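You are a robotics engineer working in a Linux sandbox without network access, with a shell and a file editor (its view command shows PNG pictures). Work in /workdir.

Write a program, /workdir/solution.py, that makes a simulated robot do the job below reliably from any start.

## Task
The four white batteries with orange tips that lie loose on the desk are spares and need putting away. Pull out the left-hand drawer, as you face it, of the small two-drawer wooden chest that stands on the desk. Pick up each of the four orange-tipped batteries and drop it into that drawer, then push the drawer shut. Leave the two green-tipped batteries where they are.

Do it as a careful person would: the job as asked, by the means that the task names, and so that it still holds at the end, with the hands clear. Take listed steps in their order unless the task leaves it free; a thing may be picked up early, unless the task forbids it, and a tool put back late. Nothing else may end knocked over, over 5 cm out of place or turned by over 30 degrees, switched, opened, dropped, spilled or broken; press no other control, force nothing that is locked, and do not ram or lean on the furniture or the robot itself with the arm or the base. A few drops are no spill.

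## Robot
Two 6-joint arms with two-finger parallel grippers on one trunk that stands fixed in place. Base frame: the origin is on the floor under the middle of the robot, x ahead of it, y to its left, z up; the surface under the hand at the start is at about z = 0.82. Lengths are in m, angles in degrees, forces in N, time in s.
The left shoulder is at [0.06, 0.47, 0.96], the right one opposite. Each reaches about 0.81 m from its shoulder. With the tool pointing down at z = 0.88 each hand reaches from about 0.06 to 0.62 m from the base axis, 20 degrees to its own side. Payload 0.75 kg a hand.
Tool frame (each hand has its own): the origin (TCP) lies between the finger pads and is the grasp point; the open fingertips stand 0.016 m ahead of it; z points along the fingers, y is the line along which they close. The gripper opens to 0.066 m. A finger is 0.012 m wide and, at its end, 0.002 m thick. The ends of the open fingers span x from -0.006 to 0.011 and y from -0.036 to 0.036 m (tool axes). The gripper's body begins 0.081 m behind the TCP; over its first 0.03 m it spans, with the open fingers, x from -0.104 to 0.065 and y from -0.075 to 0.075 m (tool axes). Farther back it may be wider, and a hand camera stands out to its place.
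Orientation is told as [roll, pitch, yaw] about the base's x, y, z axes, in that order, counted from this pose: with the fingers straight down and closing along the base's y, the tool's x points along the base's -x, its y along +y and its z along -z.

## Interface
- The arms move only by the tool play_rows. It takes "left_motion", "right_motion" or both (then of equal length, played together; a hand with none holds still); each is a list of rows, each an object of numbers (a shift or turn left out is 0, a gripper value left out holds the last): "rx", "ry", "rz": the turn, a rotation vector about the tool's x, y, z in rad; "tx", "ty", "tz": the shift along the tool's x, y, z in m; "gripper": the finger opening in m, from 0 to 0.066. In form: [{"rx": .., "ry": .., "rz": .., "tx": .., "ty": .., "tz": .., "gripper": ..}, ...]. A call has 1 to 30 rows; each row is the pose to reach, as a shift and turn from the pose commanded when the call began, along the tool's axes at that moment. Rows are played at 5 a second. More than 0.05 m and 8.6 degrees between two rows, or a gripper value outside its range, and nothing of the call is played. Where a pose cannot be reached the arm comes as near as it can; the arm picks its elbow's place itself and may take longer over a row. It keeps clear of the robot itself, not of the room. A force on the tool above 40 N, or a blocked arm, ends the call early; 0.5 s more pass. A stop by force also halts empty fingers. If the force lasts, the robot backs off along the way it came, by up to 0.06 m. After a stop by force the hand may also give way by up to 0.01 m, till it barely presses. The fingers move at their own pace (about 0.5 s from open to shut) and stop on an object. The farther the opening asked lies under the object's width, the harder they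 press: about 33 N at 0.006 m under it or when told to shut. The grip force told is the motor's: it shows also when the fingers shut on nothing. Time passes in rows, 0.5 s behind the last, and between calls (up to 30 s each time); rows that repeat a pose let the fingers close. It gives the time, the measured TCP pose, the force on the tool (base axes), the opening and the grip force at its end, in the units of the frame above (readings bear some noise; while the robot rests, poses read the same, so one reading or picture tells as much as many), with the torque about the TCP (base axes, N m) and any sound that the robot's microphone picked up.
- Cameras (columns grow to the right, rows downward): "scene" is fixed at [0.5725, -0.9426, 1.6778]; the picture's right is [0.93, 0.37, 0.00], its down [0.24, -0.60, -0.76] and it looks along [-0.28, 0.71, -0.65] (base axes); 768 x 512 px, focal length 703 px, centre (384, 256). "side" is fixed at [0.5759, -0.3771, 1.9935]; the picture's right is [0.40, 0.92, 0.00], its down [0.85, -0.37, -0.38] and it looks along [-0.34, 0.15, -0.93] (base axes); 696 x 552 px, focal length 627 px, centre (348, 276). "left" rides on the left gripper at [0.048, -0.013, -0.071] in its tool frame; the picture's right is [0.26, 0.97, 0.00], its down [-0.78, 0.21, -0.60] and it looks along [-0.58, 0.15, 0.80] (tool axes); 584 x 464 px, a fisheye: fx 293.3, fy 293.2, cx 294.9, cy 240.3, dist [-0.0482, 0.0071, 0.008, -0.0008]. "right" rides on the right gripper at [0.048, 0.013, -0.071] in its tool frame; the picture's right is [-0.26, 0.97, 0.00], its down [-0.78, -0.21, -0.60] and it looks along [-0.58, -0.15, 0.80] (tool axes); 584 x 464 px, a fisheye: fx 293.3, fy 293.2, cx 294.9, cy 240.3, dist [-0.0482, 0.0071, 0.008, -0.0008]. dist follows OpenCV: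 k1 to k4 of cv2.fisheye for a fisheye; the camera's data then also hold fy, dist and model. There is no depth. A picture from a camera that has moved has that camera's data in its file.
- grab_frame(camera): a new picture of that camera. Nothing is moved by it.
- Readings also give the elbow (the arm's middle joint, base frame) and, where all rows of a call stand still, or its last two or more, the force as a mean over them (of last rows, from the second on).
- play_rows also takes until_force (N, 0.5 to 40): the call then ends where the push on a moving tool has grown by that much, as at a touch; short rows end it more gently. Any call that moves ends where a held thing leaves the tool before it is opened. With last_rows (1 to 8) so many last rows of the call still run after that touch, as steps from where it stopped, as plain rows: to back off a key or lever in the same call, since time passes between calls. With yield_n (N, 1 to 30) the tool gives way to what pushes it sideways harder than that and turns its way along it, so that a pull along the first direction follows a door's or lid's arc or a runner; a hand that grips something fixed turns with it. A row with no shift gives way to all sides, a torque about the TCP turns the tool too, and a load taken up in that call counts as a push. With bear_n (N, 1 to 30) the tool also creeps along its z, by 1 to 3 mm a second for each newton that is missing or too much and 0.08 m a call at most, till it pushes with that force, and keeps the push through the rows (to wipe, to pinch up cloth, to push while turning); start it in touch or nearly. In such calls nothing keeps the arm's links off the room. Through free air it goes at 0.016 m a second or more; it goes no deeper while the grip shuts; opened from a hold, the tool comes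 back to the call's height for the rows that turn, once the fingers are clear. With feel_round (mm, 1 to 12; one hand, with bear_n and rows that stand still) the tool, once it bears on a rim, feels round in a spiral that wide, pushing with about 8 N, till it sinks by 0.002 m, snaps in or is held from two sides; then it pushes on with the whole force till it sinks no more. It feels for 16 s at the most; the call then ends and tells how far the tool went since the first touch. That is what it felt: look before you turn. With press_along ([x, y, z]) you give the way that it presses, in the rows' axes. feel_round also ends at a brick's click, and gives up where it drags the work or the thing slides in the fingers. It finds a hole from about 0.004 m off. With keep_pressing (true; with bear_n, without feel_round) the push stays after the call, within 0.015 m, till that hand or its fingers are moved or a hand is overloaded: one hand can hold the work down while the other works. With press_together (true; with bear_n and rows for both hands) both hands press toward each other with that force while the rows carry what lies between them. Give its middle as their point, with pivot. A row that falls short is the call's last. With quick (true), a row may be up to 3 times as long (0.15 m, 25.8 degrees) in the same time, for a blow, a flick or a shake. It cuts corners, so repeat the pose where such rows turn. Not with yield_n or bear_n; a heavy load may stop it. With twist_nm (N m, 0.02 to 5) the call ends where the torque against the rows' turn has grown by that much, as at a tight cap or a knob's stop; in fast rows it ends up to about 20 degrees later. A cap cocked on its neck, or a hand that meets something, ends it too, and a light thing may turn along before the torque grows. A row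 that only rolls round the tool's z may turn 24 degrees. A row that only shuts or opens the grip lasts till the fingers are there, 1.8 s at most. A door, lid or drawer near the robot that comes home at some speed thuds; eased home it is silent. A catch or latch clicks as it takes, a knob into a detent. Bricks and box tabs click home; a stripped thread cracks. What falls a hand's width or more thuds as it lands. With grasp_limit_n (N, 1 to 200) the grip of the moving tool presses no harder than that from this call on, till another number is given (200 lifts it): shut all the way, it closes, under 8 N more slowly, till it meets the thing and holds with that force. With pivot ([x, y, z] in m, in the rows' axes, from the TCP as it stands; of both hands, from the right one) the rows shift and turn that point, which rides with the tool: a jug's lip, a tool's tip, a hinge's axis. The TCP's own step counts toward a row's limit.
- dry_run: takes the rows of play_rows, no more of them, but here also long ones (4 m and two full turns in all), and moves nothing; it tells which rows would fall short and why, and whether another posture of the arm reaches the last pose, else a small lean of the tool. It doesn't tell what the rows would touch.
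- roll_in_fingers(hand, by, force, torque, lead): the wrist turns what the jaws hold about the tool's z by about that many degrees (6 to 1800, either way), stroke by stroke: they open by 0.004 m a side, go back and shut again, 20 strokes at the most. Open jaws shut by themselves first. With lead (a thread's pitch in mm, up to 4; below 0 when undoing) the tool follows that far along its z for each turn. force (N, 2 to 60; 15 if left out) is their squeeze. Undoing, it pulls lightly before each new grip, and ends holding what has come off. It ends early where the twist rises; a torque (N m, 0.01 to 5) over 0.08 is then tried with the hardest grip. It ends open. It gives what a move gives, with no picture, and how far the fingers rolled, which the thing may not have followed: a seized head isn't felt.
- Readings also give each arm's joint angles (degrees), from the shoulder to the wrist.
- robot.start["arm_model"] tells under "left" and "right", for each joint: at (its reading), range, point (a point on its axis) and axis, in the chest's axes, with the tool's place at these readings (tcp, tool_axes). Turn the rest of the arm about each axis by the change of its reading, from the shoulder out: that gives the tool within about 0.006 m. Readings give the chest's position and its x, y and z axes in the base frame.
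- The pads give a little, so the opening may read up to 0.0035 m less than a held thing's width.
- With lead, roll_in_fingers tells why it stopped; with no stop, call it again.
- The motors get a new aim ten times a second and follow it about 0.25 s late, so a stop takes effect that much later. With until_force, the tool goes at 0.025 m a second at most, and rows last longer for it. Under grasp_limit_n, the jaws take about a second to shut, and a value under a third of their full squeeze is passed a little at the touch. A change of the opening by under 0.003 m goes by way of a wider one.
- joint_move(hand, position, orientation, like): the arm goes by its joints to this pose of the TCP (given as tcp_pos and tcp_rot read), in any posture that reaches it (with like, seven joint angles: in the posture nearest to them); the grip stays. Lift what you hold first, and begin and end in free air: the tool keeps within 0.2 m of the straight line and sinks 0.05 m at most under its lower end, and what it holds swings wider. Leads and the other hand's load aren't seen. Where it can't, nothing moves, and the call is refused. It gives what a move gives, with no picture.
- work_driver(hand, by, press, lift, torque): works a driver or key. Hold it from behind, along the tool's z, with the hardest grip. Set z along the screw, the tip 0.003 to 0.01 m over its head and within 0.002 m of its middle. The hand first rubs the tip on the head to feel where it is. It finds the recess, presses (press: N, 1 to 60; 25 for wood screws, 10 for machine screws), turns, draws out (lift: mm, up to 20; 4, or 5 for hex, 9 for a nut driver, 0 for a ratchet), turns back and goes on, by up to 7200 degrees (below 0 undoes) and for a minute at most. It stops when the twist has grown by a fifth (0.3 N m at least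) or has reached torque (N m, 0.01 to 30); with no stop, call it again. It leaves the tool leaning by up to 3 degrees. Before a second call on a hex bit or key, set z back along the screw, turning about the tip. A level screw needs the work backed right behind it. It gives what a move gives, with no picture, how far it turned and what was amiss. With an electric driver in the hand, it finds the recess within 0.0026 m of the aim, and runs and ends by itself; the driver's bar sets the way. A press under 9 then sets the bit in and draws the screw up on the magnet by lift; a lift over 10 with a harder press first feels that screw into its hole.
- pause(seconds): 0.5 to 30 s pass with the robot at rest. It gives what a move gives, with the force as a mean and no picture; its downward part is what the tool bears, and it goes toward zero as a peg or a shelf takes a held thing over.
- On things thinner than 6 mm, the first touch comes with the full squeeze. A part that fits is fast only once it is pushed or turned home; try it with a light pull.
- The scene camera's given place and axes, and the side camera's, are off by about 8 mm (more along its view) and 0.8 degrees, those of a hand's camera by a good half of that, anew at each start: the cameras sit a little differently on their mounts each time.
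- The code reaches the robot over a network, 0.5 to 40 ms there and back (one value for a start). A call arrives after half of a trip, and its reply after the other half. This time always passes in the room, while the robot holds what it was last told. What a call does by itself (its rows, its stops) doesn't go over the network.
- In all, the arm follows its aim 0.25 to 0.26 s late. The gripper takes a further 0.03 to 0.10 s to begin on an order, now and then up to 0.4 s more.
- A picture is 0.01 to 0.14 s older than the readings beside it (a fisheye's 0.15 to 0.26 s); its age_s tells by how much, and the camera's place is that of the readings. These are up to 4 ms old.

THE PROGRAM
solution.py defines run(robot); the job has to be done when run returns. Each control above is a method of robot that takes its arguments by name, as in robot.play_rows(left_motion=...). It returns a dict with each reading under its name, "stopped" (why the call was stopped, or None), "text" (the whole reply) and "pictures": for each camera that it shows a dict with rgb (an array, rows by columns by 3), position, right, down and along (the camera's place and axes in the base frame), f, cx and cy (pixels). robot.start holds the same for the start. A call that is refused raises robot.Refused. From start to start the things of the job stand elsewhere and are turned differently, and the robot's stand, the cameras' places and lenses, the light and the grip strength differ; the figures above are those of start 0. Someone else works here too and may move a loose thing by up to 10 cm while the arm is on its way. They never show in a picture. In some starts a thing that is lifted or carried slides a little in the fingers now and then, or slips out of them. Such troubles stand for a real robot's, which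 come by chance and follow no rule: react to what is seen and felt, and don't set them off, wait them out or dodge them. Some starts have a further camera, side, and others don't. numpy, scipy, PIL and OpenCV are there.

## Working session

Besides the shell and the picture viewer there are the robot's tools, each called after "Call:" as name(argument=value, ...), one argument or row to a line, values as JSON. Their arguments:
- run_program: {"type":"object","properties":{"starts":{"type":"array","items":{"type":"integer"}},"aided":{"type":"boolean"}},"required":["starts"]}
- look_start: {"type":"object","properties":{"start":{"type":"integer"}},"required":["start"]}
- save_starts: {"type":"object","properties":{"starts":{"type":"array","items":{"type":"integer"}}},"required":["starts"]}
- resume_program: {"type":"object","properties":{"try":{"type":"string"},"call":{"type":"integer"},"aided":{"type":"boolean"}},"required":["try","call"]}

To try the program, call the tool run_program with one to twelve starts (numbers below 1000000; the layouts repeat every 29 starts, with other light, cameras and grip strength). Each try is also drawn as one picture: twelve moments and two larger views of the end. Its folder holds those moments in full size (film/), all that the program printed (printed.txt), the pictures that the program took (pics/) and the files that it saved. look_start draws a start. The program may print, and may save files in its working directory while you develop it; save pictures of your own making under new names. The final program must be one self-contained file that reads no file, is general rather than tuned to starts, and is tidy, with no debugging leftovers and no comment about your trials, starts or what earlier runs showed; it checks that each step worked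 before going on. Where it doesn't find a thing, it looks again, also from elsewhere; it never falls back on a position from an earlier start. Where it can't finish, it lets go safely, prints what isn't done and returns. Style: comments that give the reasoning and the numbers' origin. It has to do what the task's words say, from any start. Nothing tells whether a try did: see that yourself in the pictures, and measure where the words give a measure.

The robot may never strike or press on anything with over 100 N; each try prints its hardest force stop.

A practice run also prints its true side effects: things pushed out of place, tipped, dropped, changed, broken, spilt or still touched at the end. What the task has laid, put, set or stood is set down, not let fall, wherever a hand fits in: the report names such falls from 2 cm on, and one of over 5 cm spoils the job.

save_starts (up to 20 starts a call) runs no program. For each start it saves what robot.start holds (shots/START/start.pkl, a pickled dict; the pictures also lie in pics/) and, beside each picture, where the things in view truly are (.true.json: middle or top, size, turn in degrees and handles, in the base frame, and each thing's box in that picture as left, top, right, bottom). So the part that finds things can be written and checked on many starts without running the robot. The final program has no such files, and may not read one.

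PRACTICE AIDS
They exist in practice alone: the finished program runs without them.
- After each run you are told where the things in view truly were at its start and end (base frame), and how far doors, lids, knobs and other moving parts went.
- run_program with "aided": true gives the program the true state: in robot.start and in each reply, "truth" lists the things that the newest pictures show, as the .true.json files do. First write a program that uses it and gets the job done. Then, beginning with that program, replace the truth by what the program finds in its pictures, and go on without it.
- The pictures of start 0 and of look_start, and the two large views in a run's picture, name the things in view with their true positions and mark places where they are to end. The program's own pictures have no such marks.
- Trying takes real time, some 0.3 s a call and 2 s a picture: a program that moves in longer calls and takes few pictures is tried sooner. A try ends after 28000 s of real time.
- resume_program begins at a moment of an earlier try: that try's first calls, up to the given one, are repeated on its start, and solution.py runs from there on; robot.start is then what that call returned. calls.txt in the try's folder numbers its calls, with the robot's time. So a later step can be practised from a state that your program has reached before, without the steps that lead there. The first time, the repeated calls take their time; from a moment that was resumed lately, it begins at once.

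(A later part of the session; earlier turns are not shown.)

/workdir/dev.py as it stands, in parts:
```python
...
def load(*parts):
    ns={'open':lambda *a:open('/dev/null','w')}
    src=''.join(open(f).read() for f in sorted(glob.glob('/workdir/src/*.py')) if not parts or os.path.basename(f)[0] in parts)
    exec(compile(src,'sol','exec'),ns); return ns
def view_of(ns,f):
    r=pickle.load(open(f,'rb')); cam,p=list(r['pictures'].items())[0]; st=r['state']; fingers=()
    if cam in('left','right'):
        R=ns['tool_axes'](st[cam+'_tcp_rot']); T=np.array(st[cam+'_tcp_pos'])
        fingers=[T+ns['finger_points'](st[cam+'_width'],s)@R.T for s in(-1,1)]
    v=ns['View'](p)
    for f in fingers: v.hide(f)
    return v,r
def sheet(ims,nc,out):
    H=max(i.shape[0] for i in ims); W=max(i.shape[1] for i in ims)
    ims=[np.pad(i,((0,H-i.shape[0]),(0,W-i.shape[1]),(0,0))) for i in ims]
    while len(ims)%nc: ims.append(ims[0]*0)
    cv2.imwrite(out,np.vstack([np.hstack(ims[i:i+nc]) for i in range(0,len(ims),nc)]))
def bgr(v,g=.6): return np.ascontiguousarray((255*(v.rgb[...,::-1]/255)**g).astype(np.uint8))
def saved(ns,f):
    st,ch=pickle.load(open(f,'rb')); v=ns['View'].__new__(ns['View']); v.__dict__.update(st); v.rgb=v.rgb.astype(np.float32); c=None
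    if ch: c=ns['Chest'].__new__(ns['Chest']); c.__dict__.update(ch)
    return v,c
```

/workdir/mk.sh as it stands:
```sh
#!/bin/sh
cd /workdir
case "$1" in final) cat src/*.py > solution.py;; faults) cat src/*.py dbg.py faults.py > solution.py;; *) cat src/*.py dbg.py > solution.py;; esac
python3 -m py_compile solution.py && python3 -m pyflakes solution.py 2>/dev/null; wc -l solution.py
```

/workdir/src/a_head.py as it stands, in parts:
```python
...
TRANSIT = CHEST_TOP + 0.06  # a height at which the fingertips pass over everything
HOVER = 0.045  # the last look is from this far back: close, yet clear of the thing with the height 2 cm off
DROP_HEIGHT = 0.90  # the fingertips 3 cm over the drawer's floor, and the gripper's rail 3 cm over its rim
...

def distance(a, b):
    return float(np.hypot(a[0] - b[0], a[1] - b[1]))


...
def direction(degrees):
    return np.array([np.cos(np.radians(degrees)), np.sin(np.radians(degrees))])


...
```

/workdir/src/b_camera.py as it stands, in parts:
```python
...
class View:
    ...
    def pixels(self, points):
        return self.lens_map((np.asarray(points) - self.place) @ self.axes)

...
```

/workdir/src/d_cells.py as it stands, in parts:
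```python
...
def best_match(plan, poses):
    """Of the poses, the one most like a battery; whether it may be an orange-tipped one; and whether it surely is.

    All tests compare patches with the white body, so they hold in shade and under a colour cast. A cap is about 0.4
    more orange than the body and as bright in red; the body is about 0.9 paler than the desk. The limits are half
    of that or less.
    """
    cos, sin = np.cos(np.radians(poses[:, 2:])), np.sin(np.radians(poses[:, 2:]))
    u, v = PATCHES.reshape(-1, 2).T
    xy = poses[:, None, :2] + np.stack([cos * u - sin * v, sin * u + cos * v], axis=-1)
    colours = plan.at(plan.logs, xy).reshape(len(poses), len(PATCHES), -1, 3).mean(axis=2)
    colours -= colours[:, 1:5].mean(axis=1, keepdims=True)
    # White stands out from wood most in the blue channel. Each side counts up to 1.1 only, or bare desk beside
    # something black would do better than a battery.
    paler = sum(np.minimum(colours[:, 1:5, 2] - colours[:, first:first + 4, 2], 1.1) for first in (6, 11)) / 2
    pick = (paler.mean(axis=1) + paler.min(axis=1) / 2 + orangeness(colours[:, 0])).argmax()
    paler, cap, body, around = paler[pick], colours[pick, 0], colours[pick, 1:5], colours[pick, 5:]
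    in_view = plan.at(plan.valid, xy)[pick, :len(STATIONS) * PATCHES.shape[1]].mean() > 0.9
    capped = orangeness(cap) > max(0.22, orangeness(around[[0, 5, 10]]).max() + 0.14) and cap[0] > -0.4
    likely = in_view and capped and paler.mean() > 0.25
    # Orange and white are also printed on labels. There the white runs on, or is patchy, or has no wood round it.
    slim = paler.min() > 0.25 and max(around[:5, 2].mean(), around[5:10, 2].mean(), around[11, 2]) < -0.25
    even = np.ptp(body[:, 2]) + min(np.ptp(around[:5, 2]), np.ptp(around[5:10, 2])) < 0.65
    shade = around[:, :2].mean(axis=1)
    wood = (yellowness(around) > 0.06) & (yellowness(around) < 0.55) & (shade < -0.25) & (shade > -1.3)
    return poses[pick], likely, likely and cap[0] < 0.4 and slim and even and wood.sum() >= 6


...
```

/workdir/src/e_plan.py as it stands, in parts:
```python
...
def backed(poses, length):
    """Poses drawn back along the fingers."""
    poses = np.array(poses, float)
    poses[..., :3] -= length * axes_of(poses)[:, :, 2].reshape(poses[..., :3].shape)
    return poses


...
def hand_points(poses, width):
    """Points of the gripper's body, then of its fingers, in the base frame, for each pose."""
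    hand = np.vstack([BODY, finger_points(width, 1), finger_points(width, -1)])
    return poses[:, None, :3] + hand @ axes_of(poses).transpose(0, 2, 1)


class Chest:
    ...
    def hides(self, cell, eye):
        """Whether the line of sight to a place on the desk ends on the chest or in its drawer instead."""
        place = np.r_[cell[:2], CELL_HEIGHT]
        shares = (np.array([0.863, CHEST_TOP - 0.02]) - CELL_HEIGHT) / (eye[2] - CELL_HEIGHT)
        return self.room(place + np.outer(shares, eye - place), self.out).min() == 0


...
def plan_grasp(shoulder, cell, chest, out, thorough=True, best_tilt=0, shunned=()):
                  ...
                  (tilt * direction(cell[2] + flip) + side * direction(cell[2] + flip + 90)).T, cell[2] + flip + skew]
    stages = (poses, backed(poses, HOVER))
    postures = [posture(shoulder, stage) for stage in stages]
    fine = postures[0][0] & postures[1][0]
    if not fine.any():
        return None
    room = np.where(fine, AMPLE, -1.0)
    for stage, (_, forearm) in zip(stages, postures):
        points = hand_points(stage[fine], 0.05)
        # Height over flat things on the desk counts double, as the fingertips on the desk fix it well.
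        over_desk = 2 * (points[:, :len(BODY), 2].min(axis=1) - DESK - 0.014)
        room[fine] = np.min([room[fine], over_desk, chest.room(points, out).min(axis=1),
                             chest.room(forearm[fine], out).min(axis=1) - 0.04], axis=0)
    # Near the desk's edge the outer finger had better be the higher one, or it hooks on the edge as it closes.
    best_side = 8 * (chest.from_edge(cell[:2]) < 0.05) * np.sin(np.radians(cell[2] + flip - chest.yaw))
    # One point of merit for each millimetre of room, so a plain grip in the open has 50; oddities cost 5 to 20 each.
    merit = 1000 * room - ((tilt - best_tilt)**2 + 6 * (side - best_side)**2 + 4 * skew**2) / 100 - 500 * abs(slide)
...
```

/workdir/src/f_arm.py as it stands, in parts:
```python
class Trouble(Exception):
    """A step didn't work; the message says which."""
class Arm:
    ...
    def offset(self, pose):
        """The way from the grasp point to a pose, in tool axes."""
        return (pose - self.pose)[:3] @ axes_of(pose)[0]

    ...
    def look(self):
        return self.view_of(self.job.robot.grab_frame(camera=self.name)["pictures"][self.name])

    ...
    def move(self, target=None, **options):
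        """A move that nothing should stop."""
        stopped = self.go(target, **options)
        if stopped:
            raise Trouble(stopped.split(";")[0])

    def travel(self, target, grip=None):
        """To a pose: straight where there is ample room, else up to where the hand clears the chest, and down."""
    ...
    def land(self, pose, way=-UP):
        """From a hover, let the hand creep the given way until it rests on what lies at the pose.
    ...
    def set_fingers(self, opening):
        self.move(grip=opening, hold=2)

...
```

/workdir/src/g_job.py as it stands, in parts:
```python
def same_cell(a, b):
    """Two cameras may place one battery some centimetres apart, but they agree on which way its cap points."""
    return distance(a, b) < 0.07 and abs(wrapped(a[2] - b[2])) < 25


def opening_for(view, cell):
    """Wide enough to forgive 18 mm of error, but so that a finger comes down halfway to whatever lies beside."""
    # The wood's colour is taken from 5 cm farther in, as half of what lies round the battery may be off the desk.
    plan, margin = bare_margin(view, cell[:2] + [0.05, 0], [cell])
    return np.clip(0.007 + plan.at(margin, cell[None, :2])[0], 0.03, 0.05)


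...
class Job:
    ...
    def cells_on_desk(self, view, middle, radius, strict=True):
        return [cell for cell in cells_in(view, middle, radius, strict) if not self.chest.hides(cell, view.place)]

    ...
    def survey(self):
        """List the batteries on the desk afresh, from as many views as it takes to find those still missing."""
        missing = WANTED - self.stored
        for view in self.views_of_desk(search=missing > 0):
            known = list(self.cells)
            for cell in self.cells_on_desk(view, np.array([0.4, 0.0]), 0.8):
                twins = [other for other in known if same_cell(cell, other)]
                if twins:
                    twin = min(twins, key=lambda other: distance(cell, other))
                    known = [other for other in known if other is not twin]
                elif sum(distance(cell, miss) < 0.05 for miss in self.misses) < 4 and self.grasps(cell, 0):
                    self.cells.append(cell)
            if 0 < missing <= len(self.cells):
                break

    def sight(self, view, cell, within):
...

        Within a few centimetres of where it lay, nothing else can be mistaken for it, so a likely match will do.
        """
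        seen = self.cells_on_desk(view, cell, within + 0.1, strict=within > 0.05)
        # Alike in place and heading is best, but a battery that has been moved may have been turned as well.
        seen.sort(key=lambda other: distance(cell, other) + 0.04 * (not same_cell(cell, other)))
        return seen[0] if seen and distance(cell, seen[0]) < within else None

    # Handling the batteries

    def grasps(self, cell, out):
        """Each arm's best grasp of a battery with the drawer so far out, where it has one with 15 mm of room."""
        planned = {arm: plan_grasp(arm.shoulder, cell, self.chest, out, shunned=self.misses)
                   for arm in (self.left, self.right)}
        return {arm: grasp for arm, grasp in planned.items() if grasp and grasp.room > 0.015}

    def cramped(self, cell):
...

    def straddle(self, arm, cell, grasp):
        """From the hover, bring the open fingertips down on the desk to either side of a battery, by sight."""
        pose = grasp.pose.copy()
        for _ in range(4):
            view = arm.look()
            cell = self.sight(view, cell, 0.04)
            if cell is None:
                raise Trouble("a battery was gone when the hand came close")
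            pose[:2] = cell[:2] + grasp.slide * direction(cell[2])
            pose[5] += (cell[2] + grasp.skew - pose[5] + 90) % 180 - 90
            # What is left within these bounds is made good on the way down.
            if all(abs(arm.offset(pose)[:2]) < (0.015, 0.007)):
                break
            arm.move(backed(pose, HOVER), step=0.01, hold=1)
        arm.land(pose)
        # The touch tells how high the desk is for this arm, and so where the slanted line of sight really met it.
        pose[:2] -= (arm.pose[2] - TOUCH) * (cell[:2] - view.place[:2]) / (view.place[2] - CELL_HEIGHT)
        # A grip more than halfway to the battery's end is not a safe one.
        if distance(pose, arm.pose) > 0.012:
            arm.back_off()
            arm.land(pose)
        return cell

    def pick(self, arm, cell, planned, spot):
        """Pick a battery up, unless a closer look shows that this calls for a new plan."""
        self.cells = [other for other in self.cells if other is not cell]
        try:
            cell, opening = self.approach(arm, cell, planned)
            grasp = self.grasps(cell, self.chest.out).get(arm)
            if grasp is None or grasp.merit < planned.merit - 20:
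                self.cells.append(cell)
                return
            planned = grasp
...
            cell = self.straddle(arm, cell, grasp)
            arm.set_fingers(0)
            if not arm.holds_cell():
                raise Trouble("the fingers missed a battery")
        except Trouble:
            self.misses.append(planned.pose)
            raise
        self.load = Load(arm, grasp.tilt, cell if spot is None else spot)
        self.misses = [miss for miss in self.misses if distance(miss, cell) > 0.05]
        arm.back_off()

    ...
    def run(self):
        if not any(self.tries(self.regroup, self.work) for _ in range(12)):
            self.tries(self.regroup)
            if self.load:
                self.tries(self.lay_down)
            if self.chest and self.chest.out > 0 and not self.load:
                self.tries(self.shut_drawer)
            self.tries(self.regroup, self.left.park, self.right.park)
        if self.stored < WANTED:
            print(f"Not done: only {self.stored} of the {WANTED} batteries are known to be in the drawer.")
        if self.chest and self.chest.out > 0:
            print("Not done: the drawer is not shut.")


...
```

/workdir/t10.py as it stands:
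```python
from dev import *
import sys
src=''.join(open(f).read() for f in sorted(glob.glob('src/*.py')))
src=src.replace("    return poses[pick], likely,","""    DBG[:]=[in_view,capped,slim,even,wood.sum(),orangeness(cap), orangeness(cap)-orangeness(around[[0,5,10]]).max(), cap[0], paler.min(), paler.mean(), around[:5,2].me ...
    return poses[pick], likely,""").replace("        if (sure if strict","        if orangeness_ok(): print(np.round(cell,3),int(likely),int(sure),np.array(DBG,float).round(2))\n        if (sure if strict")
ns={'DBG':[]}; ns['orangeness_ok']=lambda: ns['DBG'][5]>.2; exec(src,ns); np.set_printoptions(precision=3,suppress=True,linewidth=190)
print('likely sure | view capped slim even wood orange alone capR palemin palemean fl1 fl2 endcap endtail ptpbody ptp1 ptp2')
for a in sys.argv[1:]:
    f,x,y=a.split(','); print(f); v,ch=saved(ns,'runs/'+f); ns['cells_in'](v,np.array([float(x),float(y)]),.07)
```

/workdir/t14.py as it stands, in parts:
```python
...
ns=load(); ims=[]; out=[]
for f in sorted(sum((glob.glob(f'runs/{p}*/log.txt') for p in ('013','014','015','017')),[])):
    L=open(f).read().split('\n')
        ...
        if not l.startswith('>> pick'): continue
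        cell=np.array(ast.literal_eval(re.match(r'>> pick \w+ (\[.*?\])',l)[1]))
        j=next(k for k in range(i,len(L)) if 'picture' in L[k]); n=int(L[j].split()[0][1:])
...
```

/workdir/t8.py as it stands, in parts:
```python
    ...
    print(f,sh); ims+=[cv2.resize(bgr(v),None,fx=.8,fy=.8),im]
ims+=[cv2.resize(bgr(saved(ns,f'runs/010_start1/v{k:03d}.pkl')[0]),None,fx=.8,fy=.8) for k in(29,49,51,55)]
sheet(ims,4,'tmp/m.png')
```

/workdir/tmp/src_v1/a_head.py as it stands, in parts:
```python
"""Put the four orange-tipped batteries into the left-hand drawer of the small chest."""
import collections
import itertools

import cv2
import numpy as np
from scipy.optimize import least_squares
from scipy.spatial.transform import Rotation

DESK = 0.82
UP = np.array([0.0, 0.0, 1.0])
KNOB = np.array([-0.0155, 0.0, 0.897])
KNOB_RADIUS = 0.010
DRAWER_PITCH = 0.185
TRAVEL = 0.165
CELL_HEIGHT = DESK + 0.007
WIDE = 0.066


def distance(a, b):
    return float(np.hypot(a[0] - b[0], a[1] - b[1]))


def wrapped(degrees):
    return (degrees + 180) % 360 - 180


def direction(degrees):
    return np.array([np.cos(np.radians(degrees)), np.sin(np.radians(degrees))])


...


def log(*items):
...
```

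View /tmp/a.png

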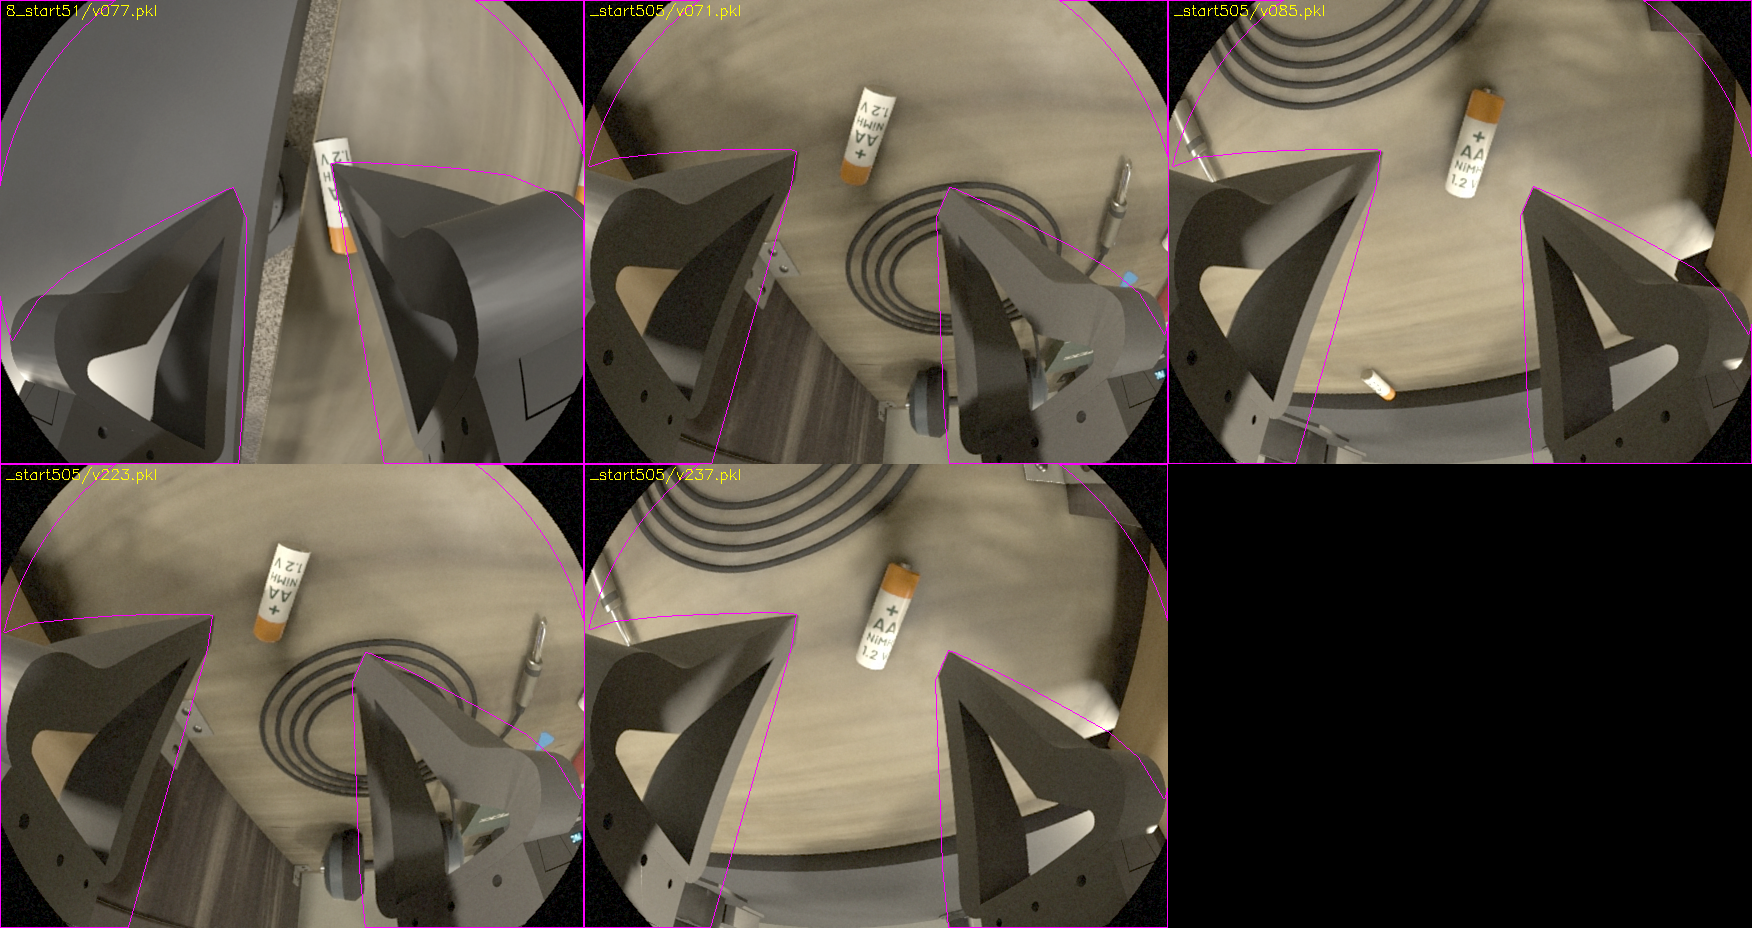

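```bash
cd /workdir && python3 t10.py 018_start505/v071.pkl,.43,.044 018_start505/v085.pkl,.43,.044 018_start505/v223.pkl,.43,.044 018_start505/v237.pkl,.43,.044 018_start51/v077.pkl,.19,.148
```

```text
likely sure | view capped slim even wood orange alone capR palemin palemean fl1 fl2 endcap endtail ptpbody ptp1 ptp2
018_start505/v071.pkl
[  0.426   0.04  330.   ] 0 0 [ 1.    0.    1.    1.   12.    0.44  0.36 -0.61  0.89  0.99 -1.   -1.06 -1.26 -0.67  0.43  0.14  0.57]
018_start505/v085.pkl
[  0.424   0.041 330.   ] 0 0 [ 1.    0.    1.    0.   12.    0.49  0.4  -0.67  0.48  0.7  -0.84 -0.68 -1.33 -0.54  0.52  0.4   0.45]
018_start505/v223.pkl
[  0.428   0.04  330.   ] 0 0 [ 1.    0.    1.    1.   12.    0.45  0.36 -0.55  0.89  0.99 -1.01 -1.08 -1.23 -0.72  0.49  0.15  0.55]
018_start505/v237.pkl
[  0.426   0.04  332.   ] 0 0 [ 1.    0.    1.    0.   12.    0.5   0.41 -0.58  0.54  0.71 -0.82 -0.7  -1.32 -0.55  0.47  0.28  0.43]
018_start51/v077.pkl
[  0.206   0.135 288.   ] 0 0 [ 0.    1.    1.    0.    7.    0.4   0.25  0.15  0.85  0.94 -0.83 -1.51 -0.68 -0.58  0.77  0.75  0.91]
```

```bash
cd /workdir && cat > sub.py <<'EOF'
def sub(p,*pairs):
    s=open(p).read()
    for a,b in pairs:
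        if isinstance(a,tuple): a=s[s.index(a[0]):s.index(a[1])]
        assert s.count(a)==1,(p,a,s.count(a))
        s=s.replace(a,b)
    open(p,'w').write(s)
EOF
python3 - <<'EOF'
import sys; sys.path.insert(0,'/workdir')
from sub import sub
sub('src/d_cells.py',('.max() + 0.14) and cap[0] > -0.4\n','.max() + 0.14)\n'),
('likely and cap[0] < 0.4 and slim','likely and abs(cap[0]) < 0.4 and slim'),
('''    # Orange and white are also printed on labels. There the white runs on, or is patchy, or has no wood round it.
''','''    # Orange and white are also printed on labels. There the white runs on, or is patchy, or has no wood round it.
    # The edge of a shadow can make a real battery fail these further tests.
'''))
sub('src/g_job.py',(('    def sight(self','    # Handling the batteries'),'''    def sight(self, view, cell, within):
        """A known battery as a hand's view shows it, or None.

        Within a few centimetres of where it lay, nothing else can be mistaken for it, so a likely match will do.
        """
        seen = self.cells_on_desk(view, cell, 0.1, strict=False)
        seen = [other for other in seen if distance(cell, other) < min(within, 0.05)]
        if within > 0.05:
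            seen += [other for other in self.cells_on_desk(view, cell, within + 0.1) if distance(cell, other) < within]
        # Alike in place and heading is best, but a battery that has been moved may have been turned as well.
        return min(seen, key=lambda other: distance(cell, other) + 0.04 * (not same_cell(cell, other)), default=None)

'''),
(('    def straddle(self','        arm.land(pose)\n        # The touch'),'''    def straddle(self, arm, cell, grasp, opening):
        """Bring the open fingertips down on the desk to either side of a battery, by sight."""
        pose = grasp.pose.copy()
        arm.travel(backed(pose, HOVER), grip=OPEN)
        for _ in range(4):
            view = arm.look()
            seen = self.sight(view, cell, 0.04)
            if seen is None:
                # From farther back, the fingers and the hand's shadow cover less of it.
                arm.travel(backed(pose, 2 * HOVER))
                continue
            cell = seen
            pose[:2] = cell[:2] + grasp.slide * direction(cell[2])
            pose[5] += (cell[2] + grasp.skew - pose[5] + 90) % 180 - 90
            # What is left within these bounds is made good on the way down.
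            if all(abs(arm.offset(pose)[:2]) < (0.015, 0.007)):
                break
            arm.move(backed(pose, HOVER), step=0.01, hold=1)
        if seen is None:
            raise Trouble("a battery was gone when the hand came close")
        arm.set_fingers(opening)
'''),
('''            arm.travel(backed(grasp.pose, HOVER), grip=opening)
            cell = self.straddle(arm, cell, grasp)
''','''            cell = self.straddle(arm, cell, grasp, opening)
'''),
('''"""Wide enough to forgive 18 mm of error, but so that a finger comes down halfway to whatever lies beside."""''','''"""As open as may be, but so that a finger comes down halfway to whatever lies beside the battery."""'''),
('[0], 0.03, 0.05)','[0], 0.03, OPEN)'),
('for miss in self.misses) < 4 and','for miss in self.misses) < 6 and'),
('for _ in range(12)):','for _ in range(20)):'))
sub('src/a_head.py',("HOVER = 0.045","OPEN = 0.05  # the opening for a battery: it forgives 18 mm of error to either side\nHOVER = 0.045"))
sub('src/e_plan.py',('hand_points(stage[fine], 0.05)','hand_points(stage[fine], OPEN)'))
EOF
./mk.sh faults
cat > t15.py <<'EOF'
# lenient detections in all hand views of recent runs: list those that have no strict or logged twin
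from dev import *
import re,ast,sys
ns=load(); ims=[]; n=0
for f in sorted(sum((glob.glob(f'runs/{p}*/log.txt') for p in sys.argv[1:]),[])):
    L=open(f).read().split('\n'); cell=None
    for i,l in enumerate(L):
        if l.startswith('>>'): cell=np.array(ast.literal_eval(re.match(r'>> pick \w+ (\[.*?\])',l)[1])) if l.startswith('>> pick') else None
        if cell is None or 'picture' not in l: continue
        k=int(l.split()[0][1:]); v,ch=saved(ns,f.replace('log.txt',f'v{k:03d}.pkl')); n+=1
        old=[np.array(c) for c in ast.literal_eval(L[i+1].split('->')[1].strip())]
        for c in ns['cells_in'](v,cell,.14,False):
            if not ch.hides(c,v.place) and all(ns['distance'](c,o)>.01 for o in old):
                px=v.pixels(np.r_[c[:2],.827]); im=bgr(v); cv2.circle(im,tuple(px.astype(int)),4,(0,0,255),-1)
                im=cv2.getRectSubPix(im,(200,200),tuple(px.astype(float))); cv2.putText(im,f'{f[9:-8]} {k} {1000*ns["distance"](c,cell):.0f}',(2,12),0,.45,(0,255,255),1); ims.append(im)
print(n,len(ims)); sheet(ims[:40],8,'/tmp/a.png')
EOF
python3 t15.py 014 018
```

```text
1245 solution.py
185 19
```

View /tmp/a.png

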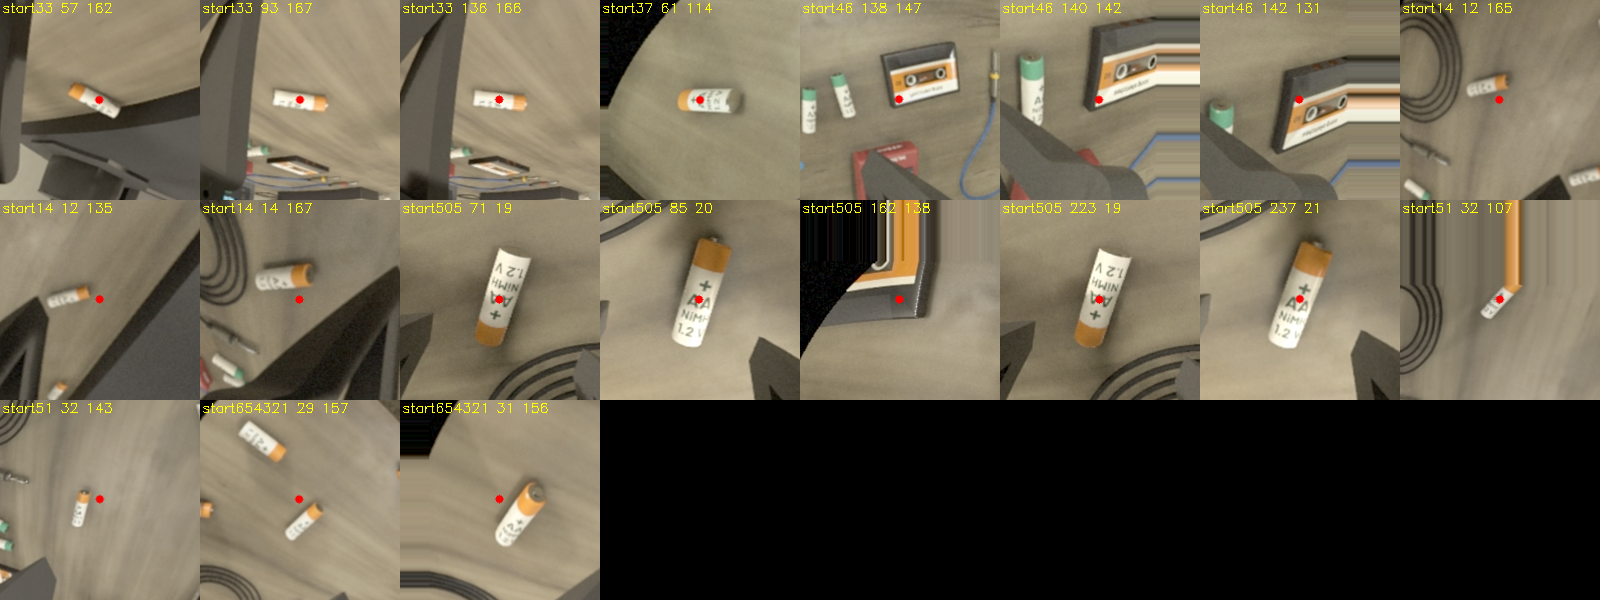

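```bash
cd /workdir && cat > t16.py <<'EOF'
# compare strict detector variants on many views; show the additional hits
from dev import *
import sys
from multiprocessing import Pool
src=''.join(open(f).read() for f in sorted(glob.glob('src/*.py')))
A={}; exec(src,A)
a="max(around[:5, 2].mean(), around[5:10, 2].mean(), around[11, 2]) < -0.25"; assert a in src
B={}; exec(src.replace(a,"max(min(around[:5, 2].mean(), around[5:10, 2].mean()), around[11, 2]) < -0.25").replace("abs(cap[0]) < 0.4","-0.7 < cap[0] < 0.4"),B)
def one(f):
    if 'shots' in f[0]: v=A['View'](pickle.load(open(f[0],'rb'))['pictures'][f[1]]); ch=None
    else: v,ch=saved(A,f[0])
    old=A['cells_in'](v,np.array([.4,0]),.8); out=[]
    for c in B['cells_in'](v,np.array([.4,0]),.8):
        if not (ch and ch.hides(c,v.place)) and all(A['distance'](c,o)>.01 for o in old):
            px=v.pixels(np.r_[c[:2],.827]); im=bgr(v); cv2.circle(im,tuple(px.astype(int)),2,(0,0,255),-1)
            im=cv2.resize(cv2.getRectSubPix(im,(100,100),tuple(px.astype(float))),None,fx=2,fy=2); cv2.putText(im,f'{f[0][9:]}',(2,12),0,.4,(0,255,255),1); out.append(im)
    return len(old),out
F=[(f,c) for f in glob.glob('shots/*/start.pkl') for c in ('scene','side','left','right')]+[(f,) for p in ('018_start505','017_start404','014_start46') for f in glob.glob(f'runs/{p}/v*.pkl')]
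R=Pool(2).map(one,F); ims=sum((r[1] for r in R),[]); print(len(F),sum(r[0] for r in R),len(ims)); sheet(ims[:48],8,'/tmp/a.png')
EOF
time python3 t16.py
```

```text
406 778 6
real	1m31.341s
user	2m48.819s
sys	0m6.592s
```

View /tmp/a.png

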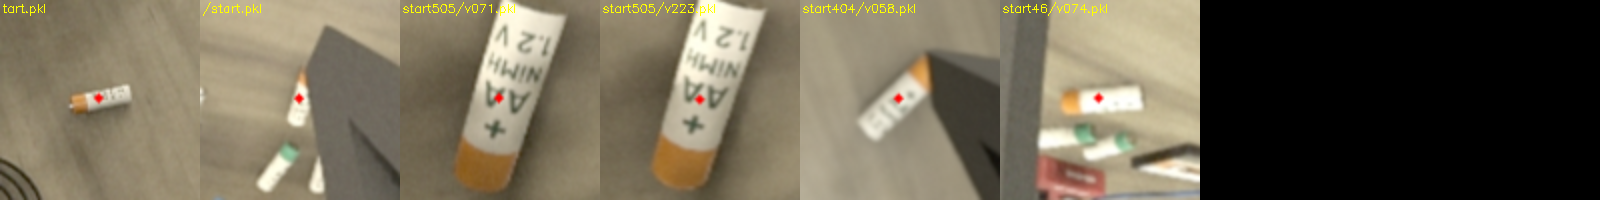

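```bash
cd /workdir && python3 - <<'EOF'
import sys; sys.path.insert(0,'/workdir')
from sub import sub
sub('src/d_cells.py',(('    # Orange and white are also printed','    even = '),'''    # Orange and white are also printed on labels. There the white runs on, or is patchy, or has no wood round it.
    # One side may be white, as two batteries can lie together, and the cap may be in shade.
    slim = paler.min() > 0.25 and min(around[:5, 2].mean(), around[5:10, 2].mean()) < -0.25 and around[11, 2] < -0.25
'''),("abs(cap[0]) < 0.4","-0.7 < cap[0] < 0.4"))
EOF
./mk.sh faults
```

```text
1245 solution.py
```

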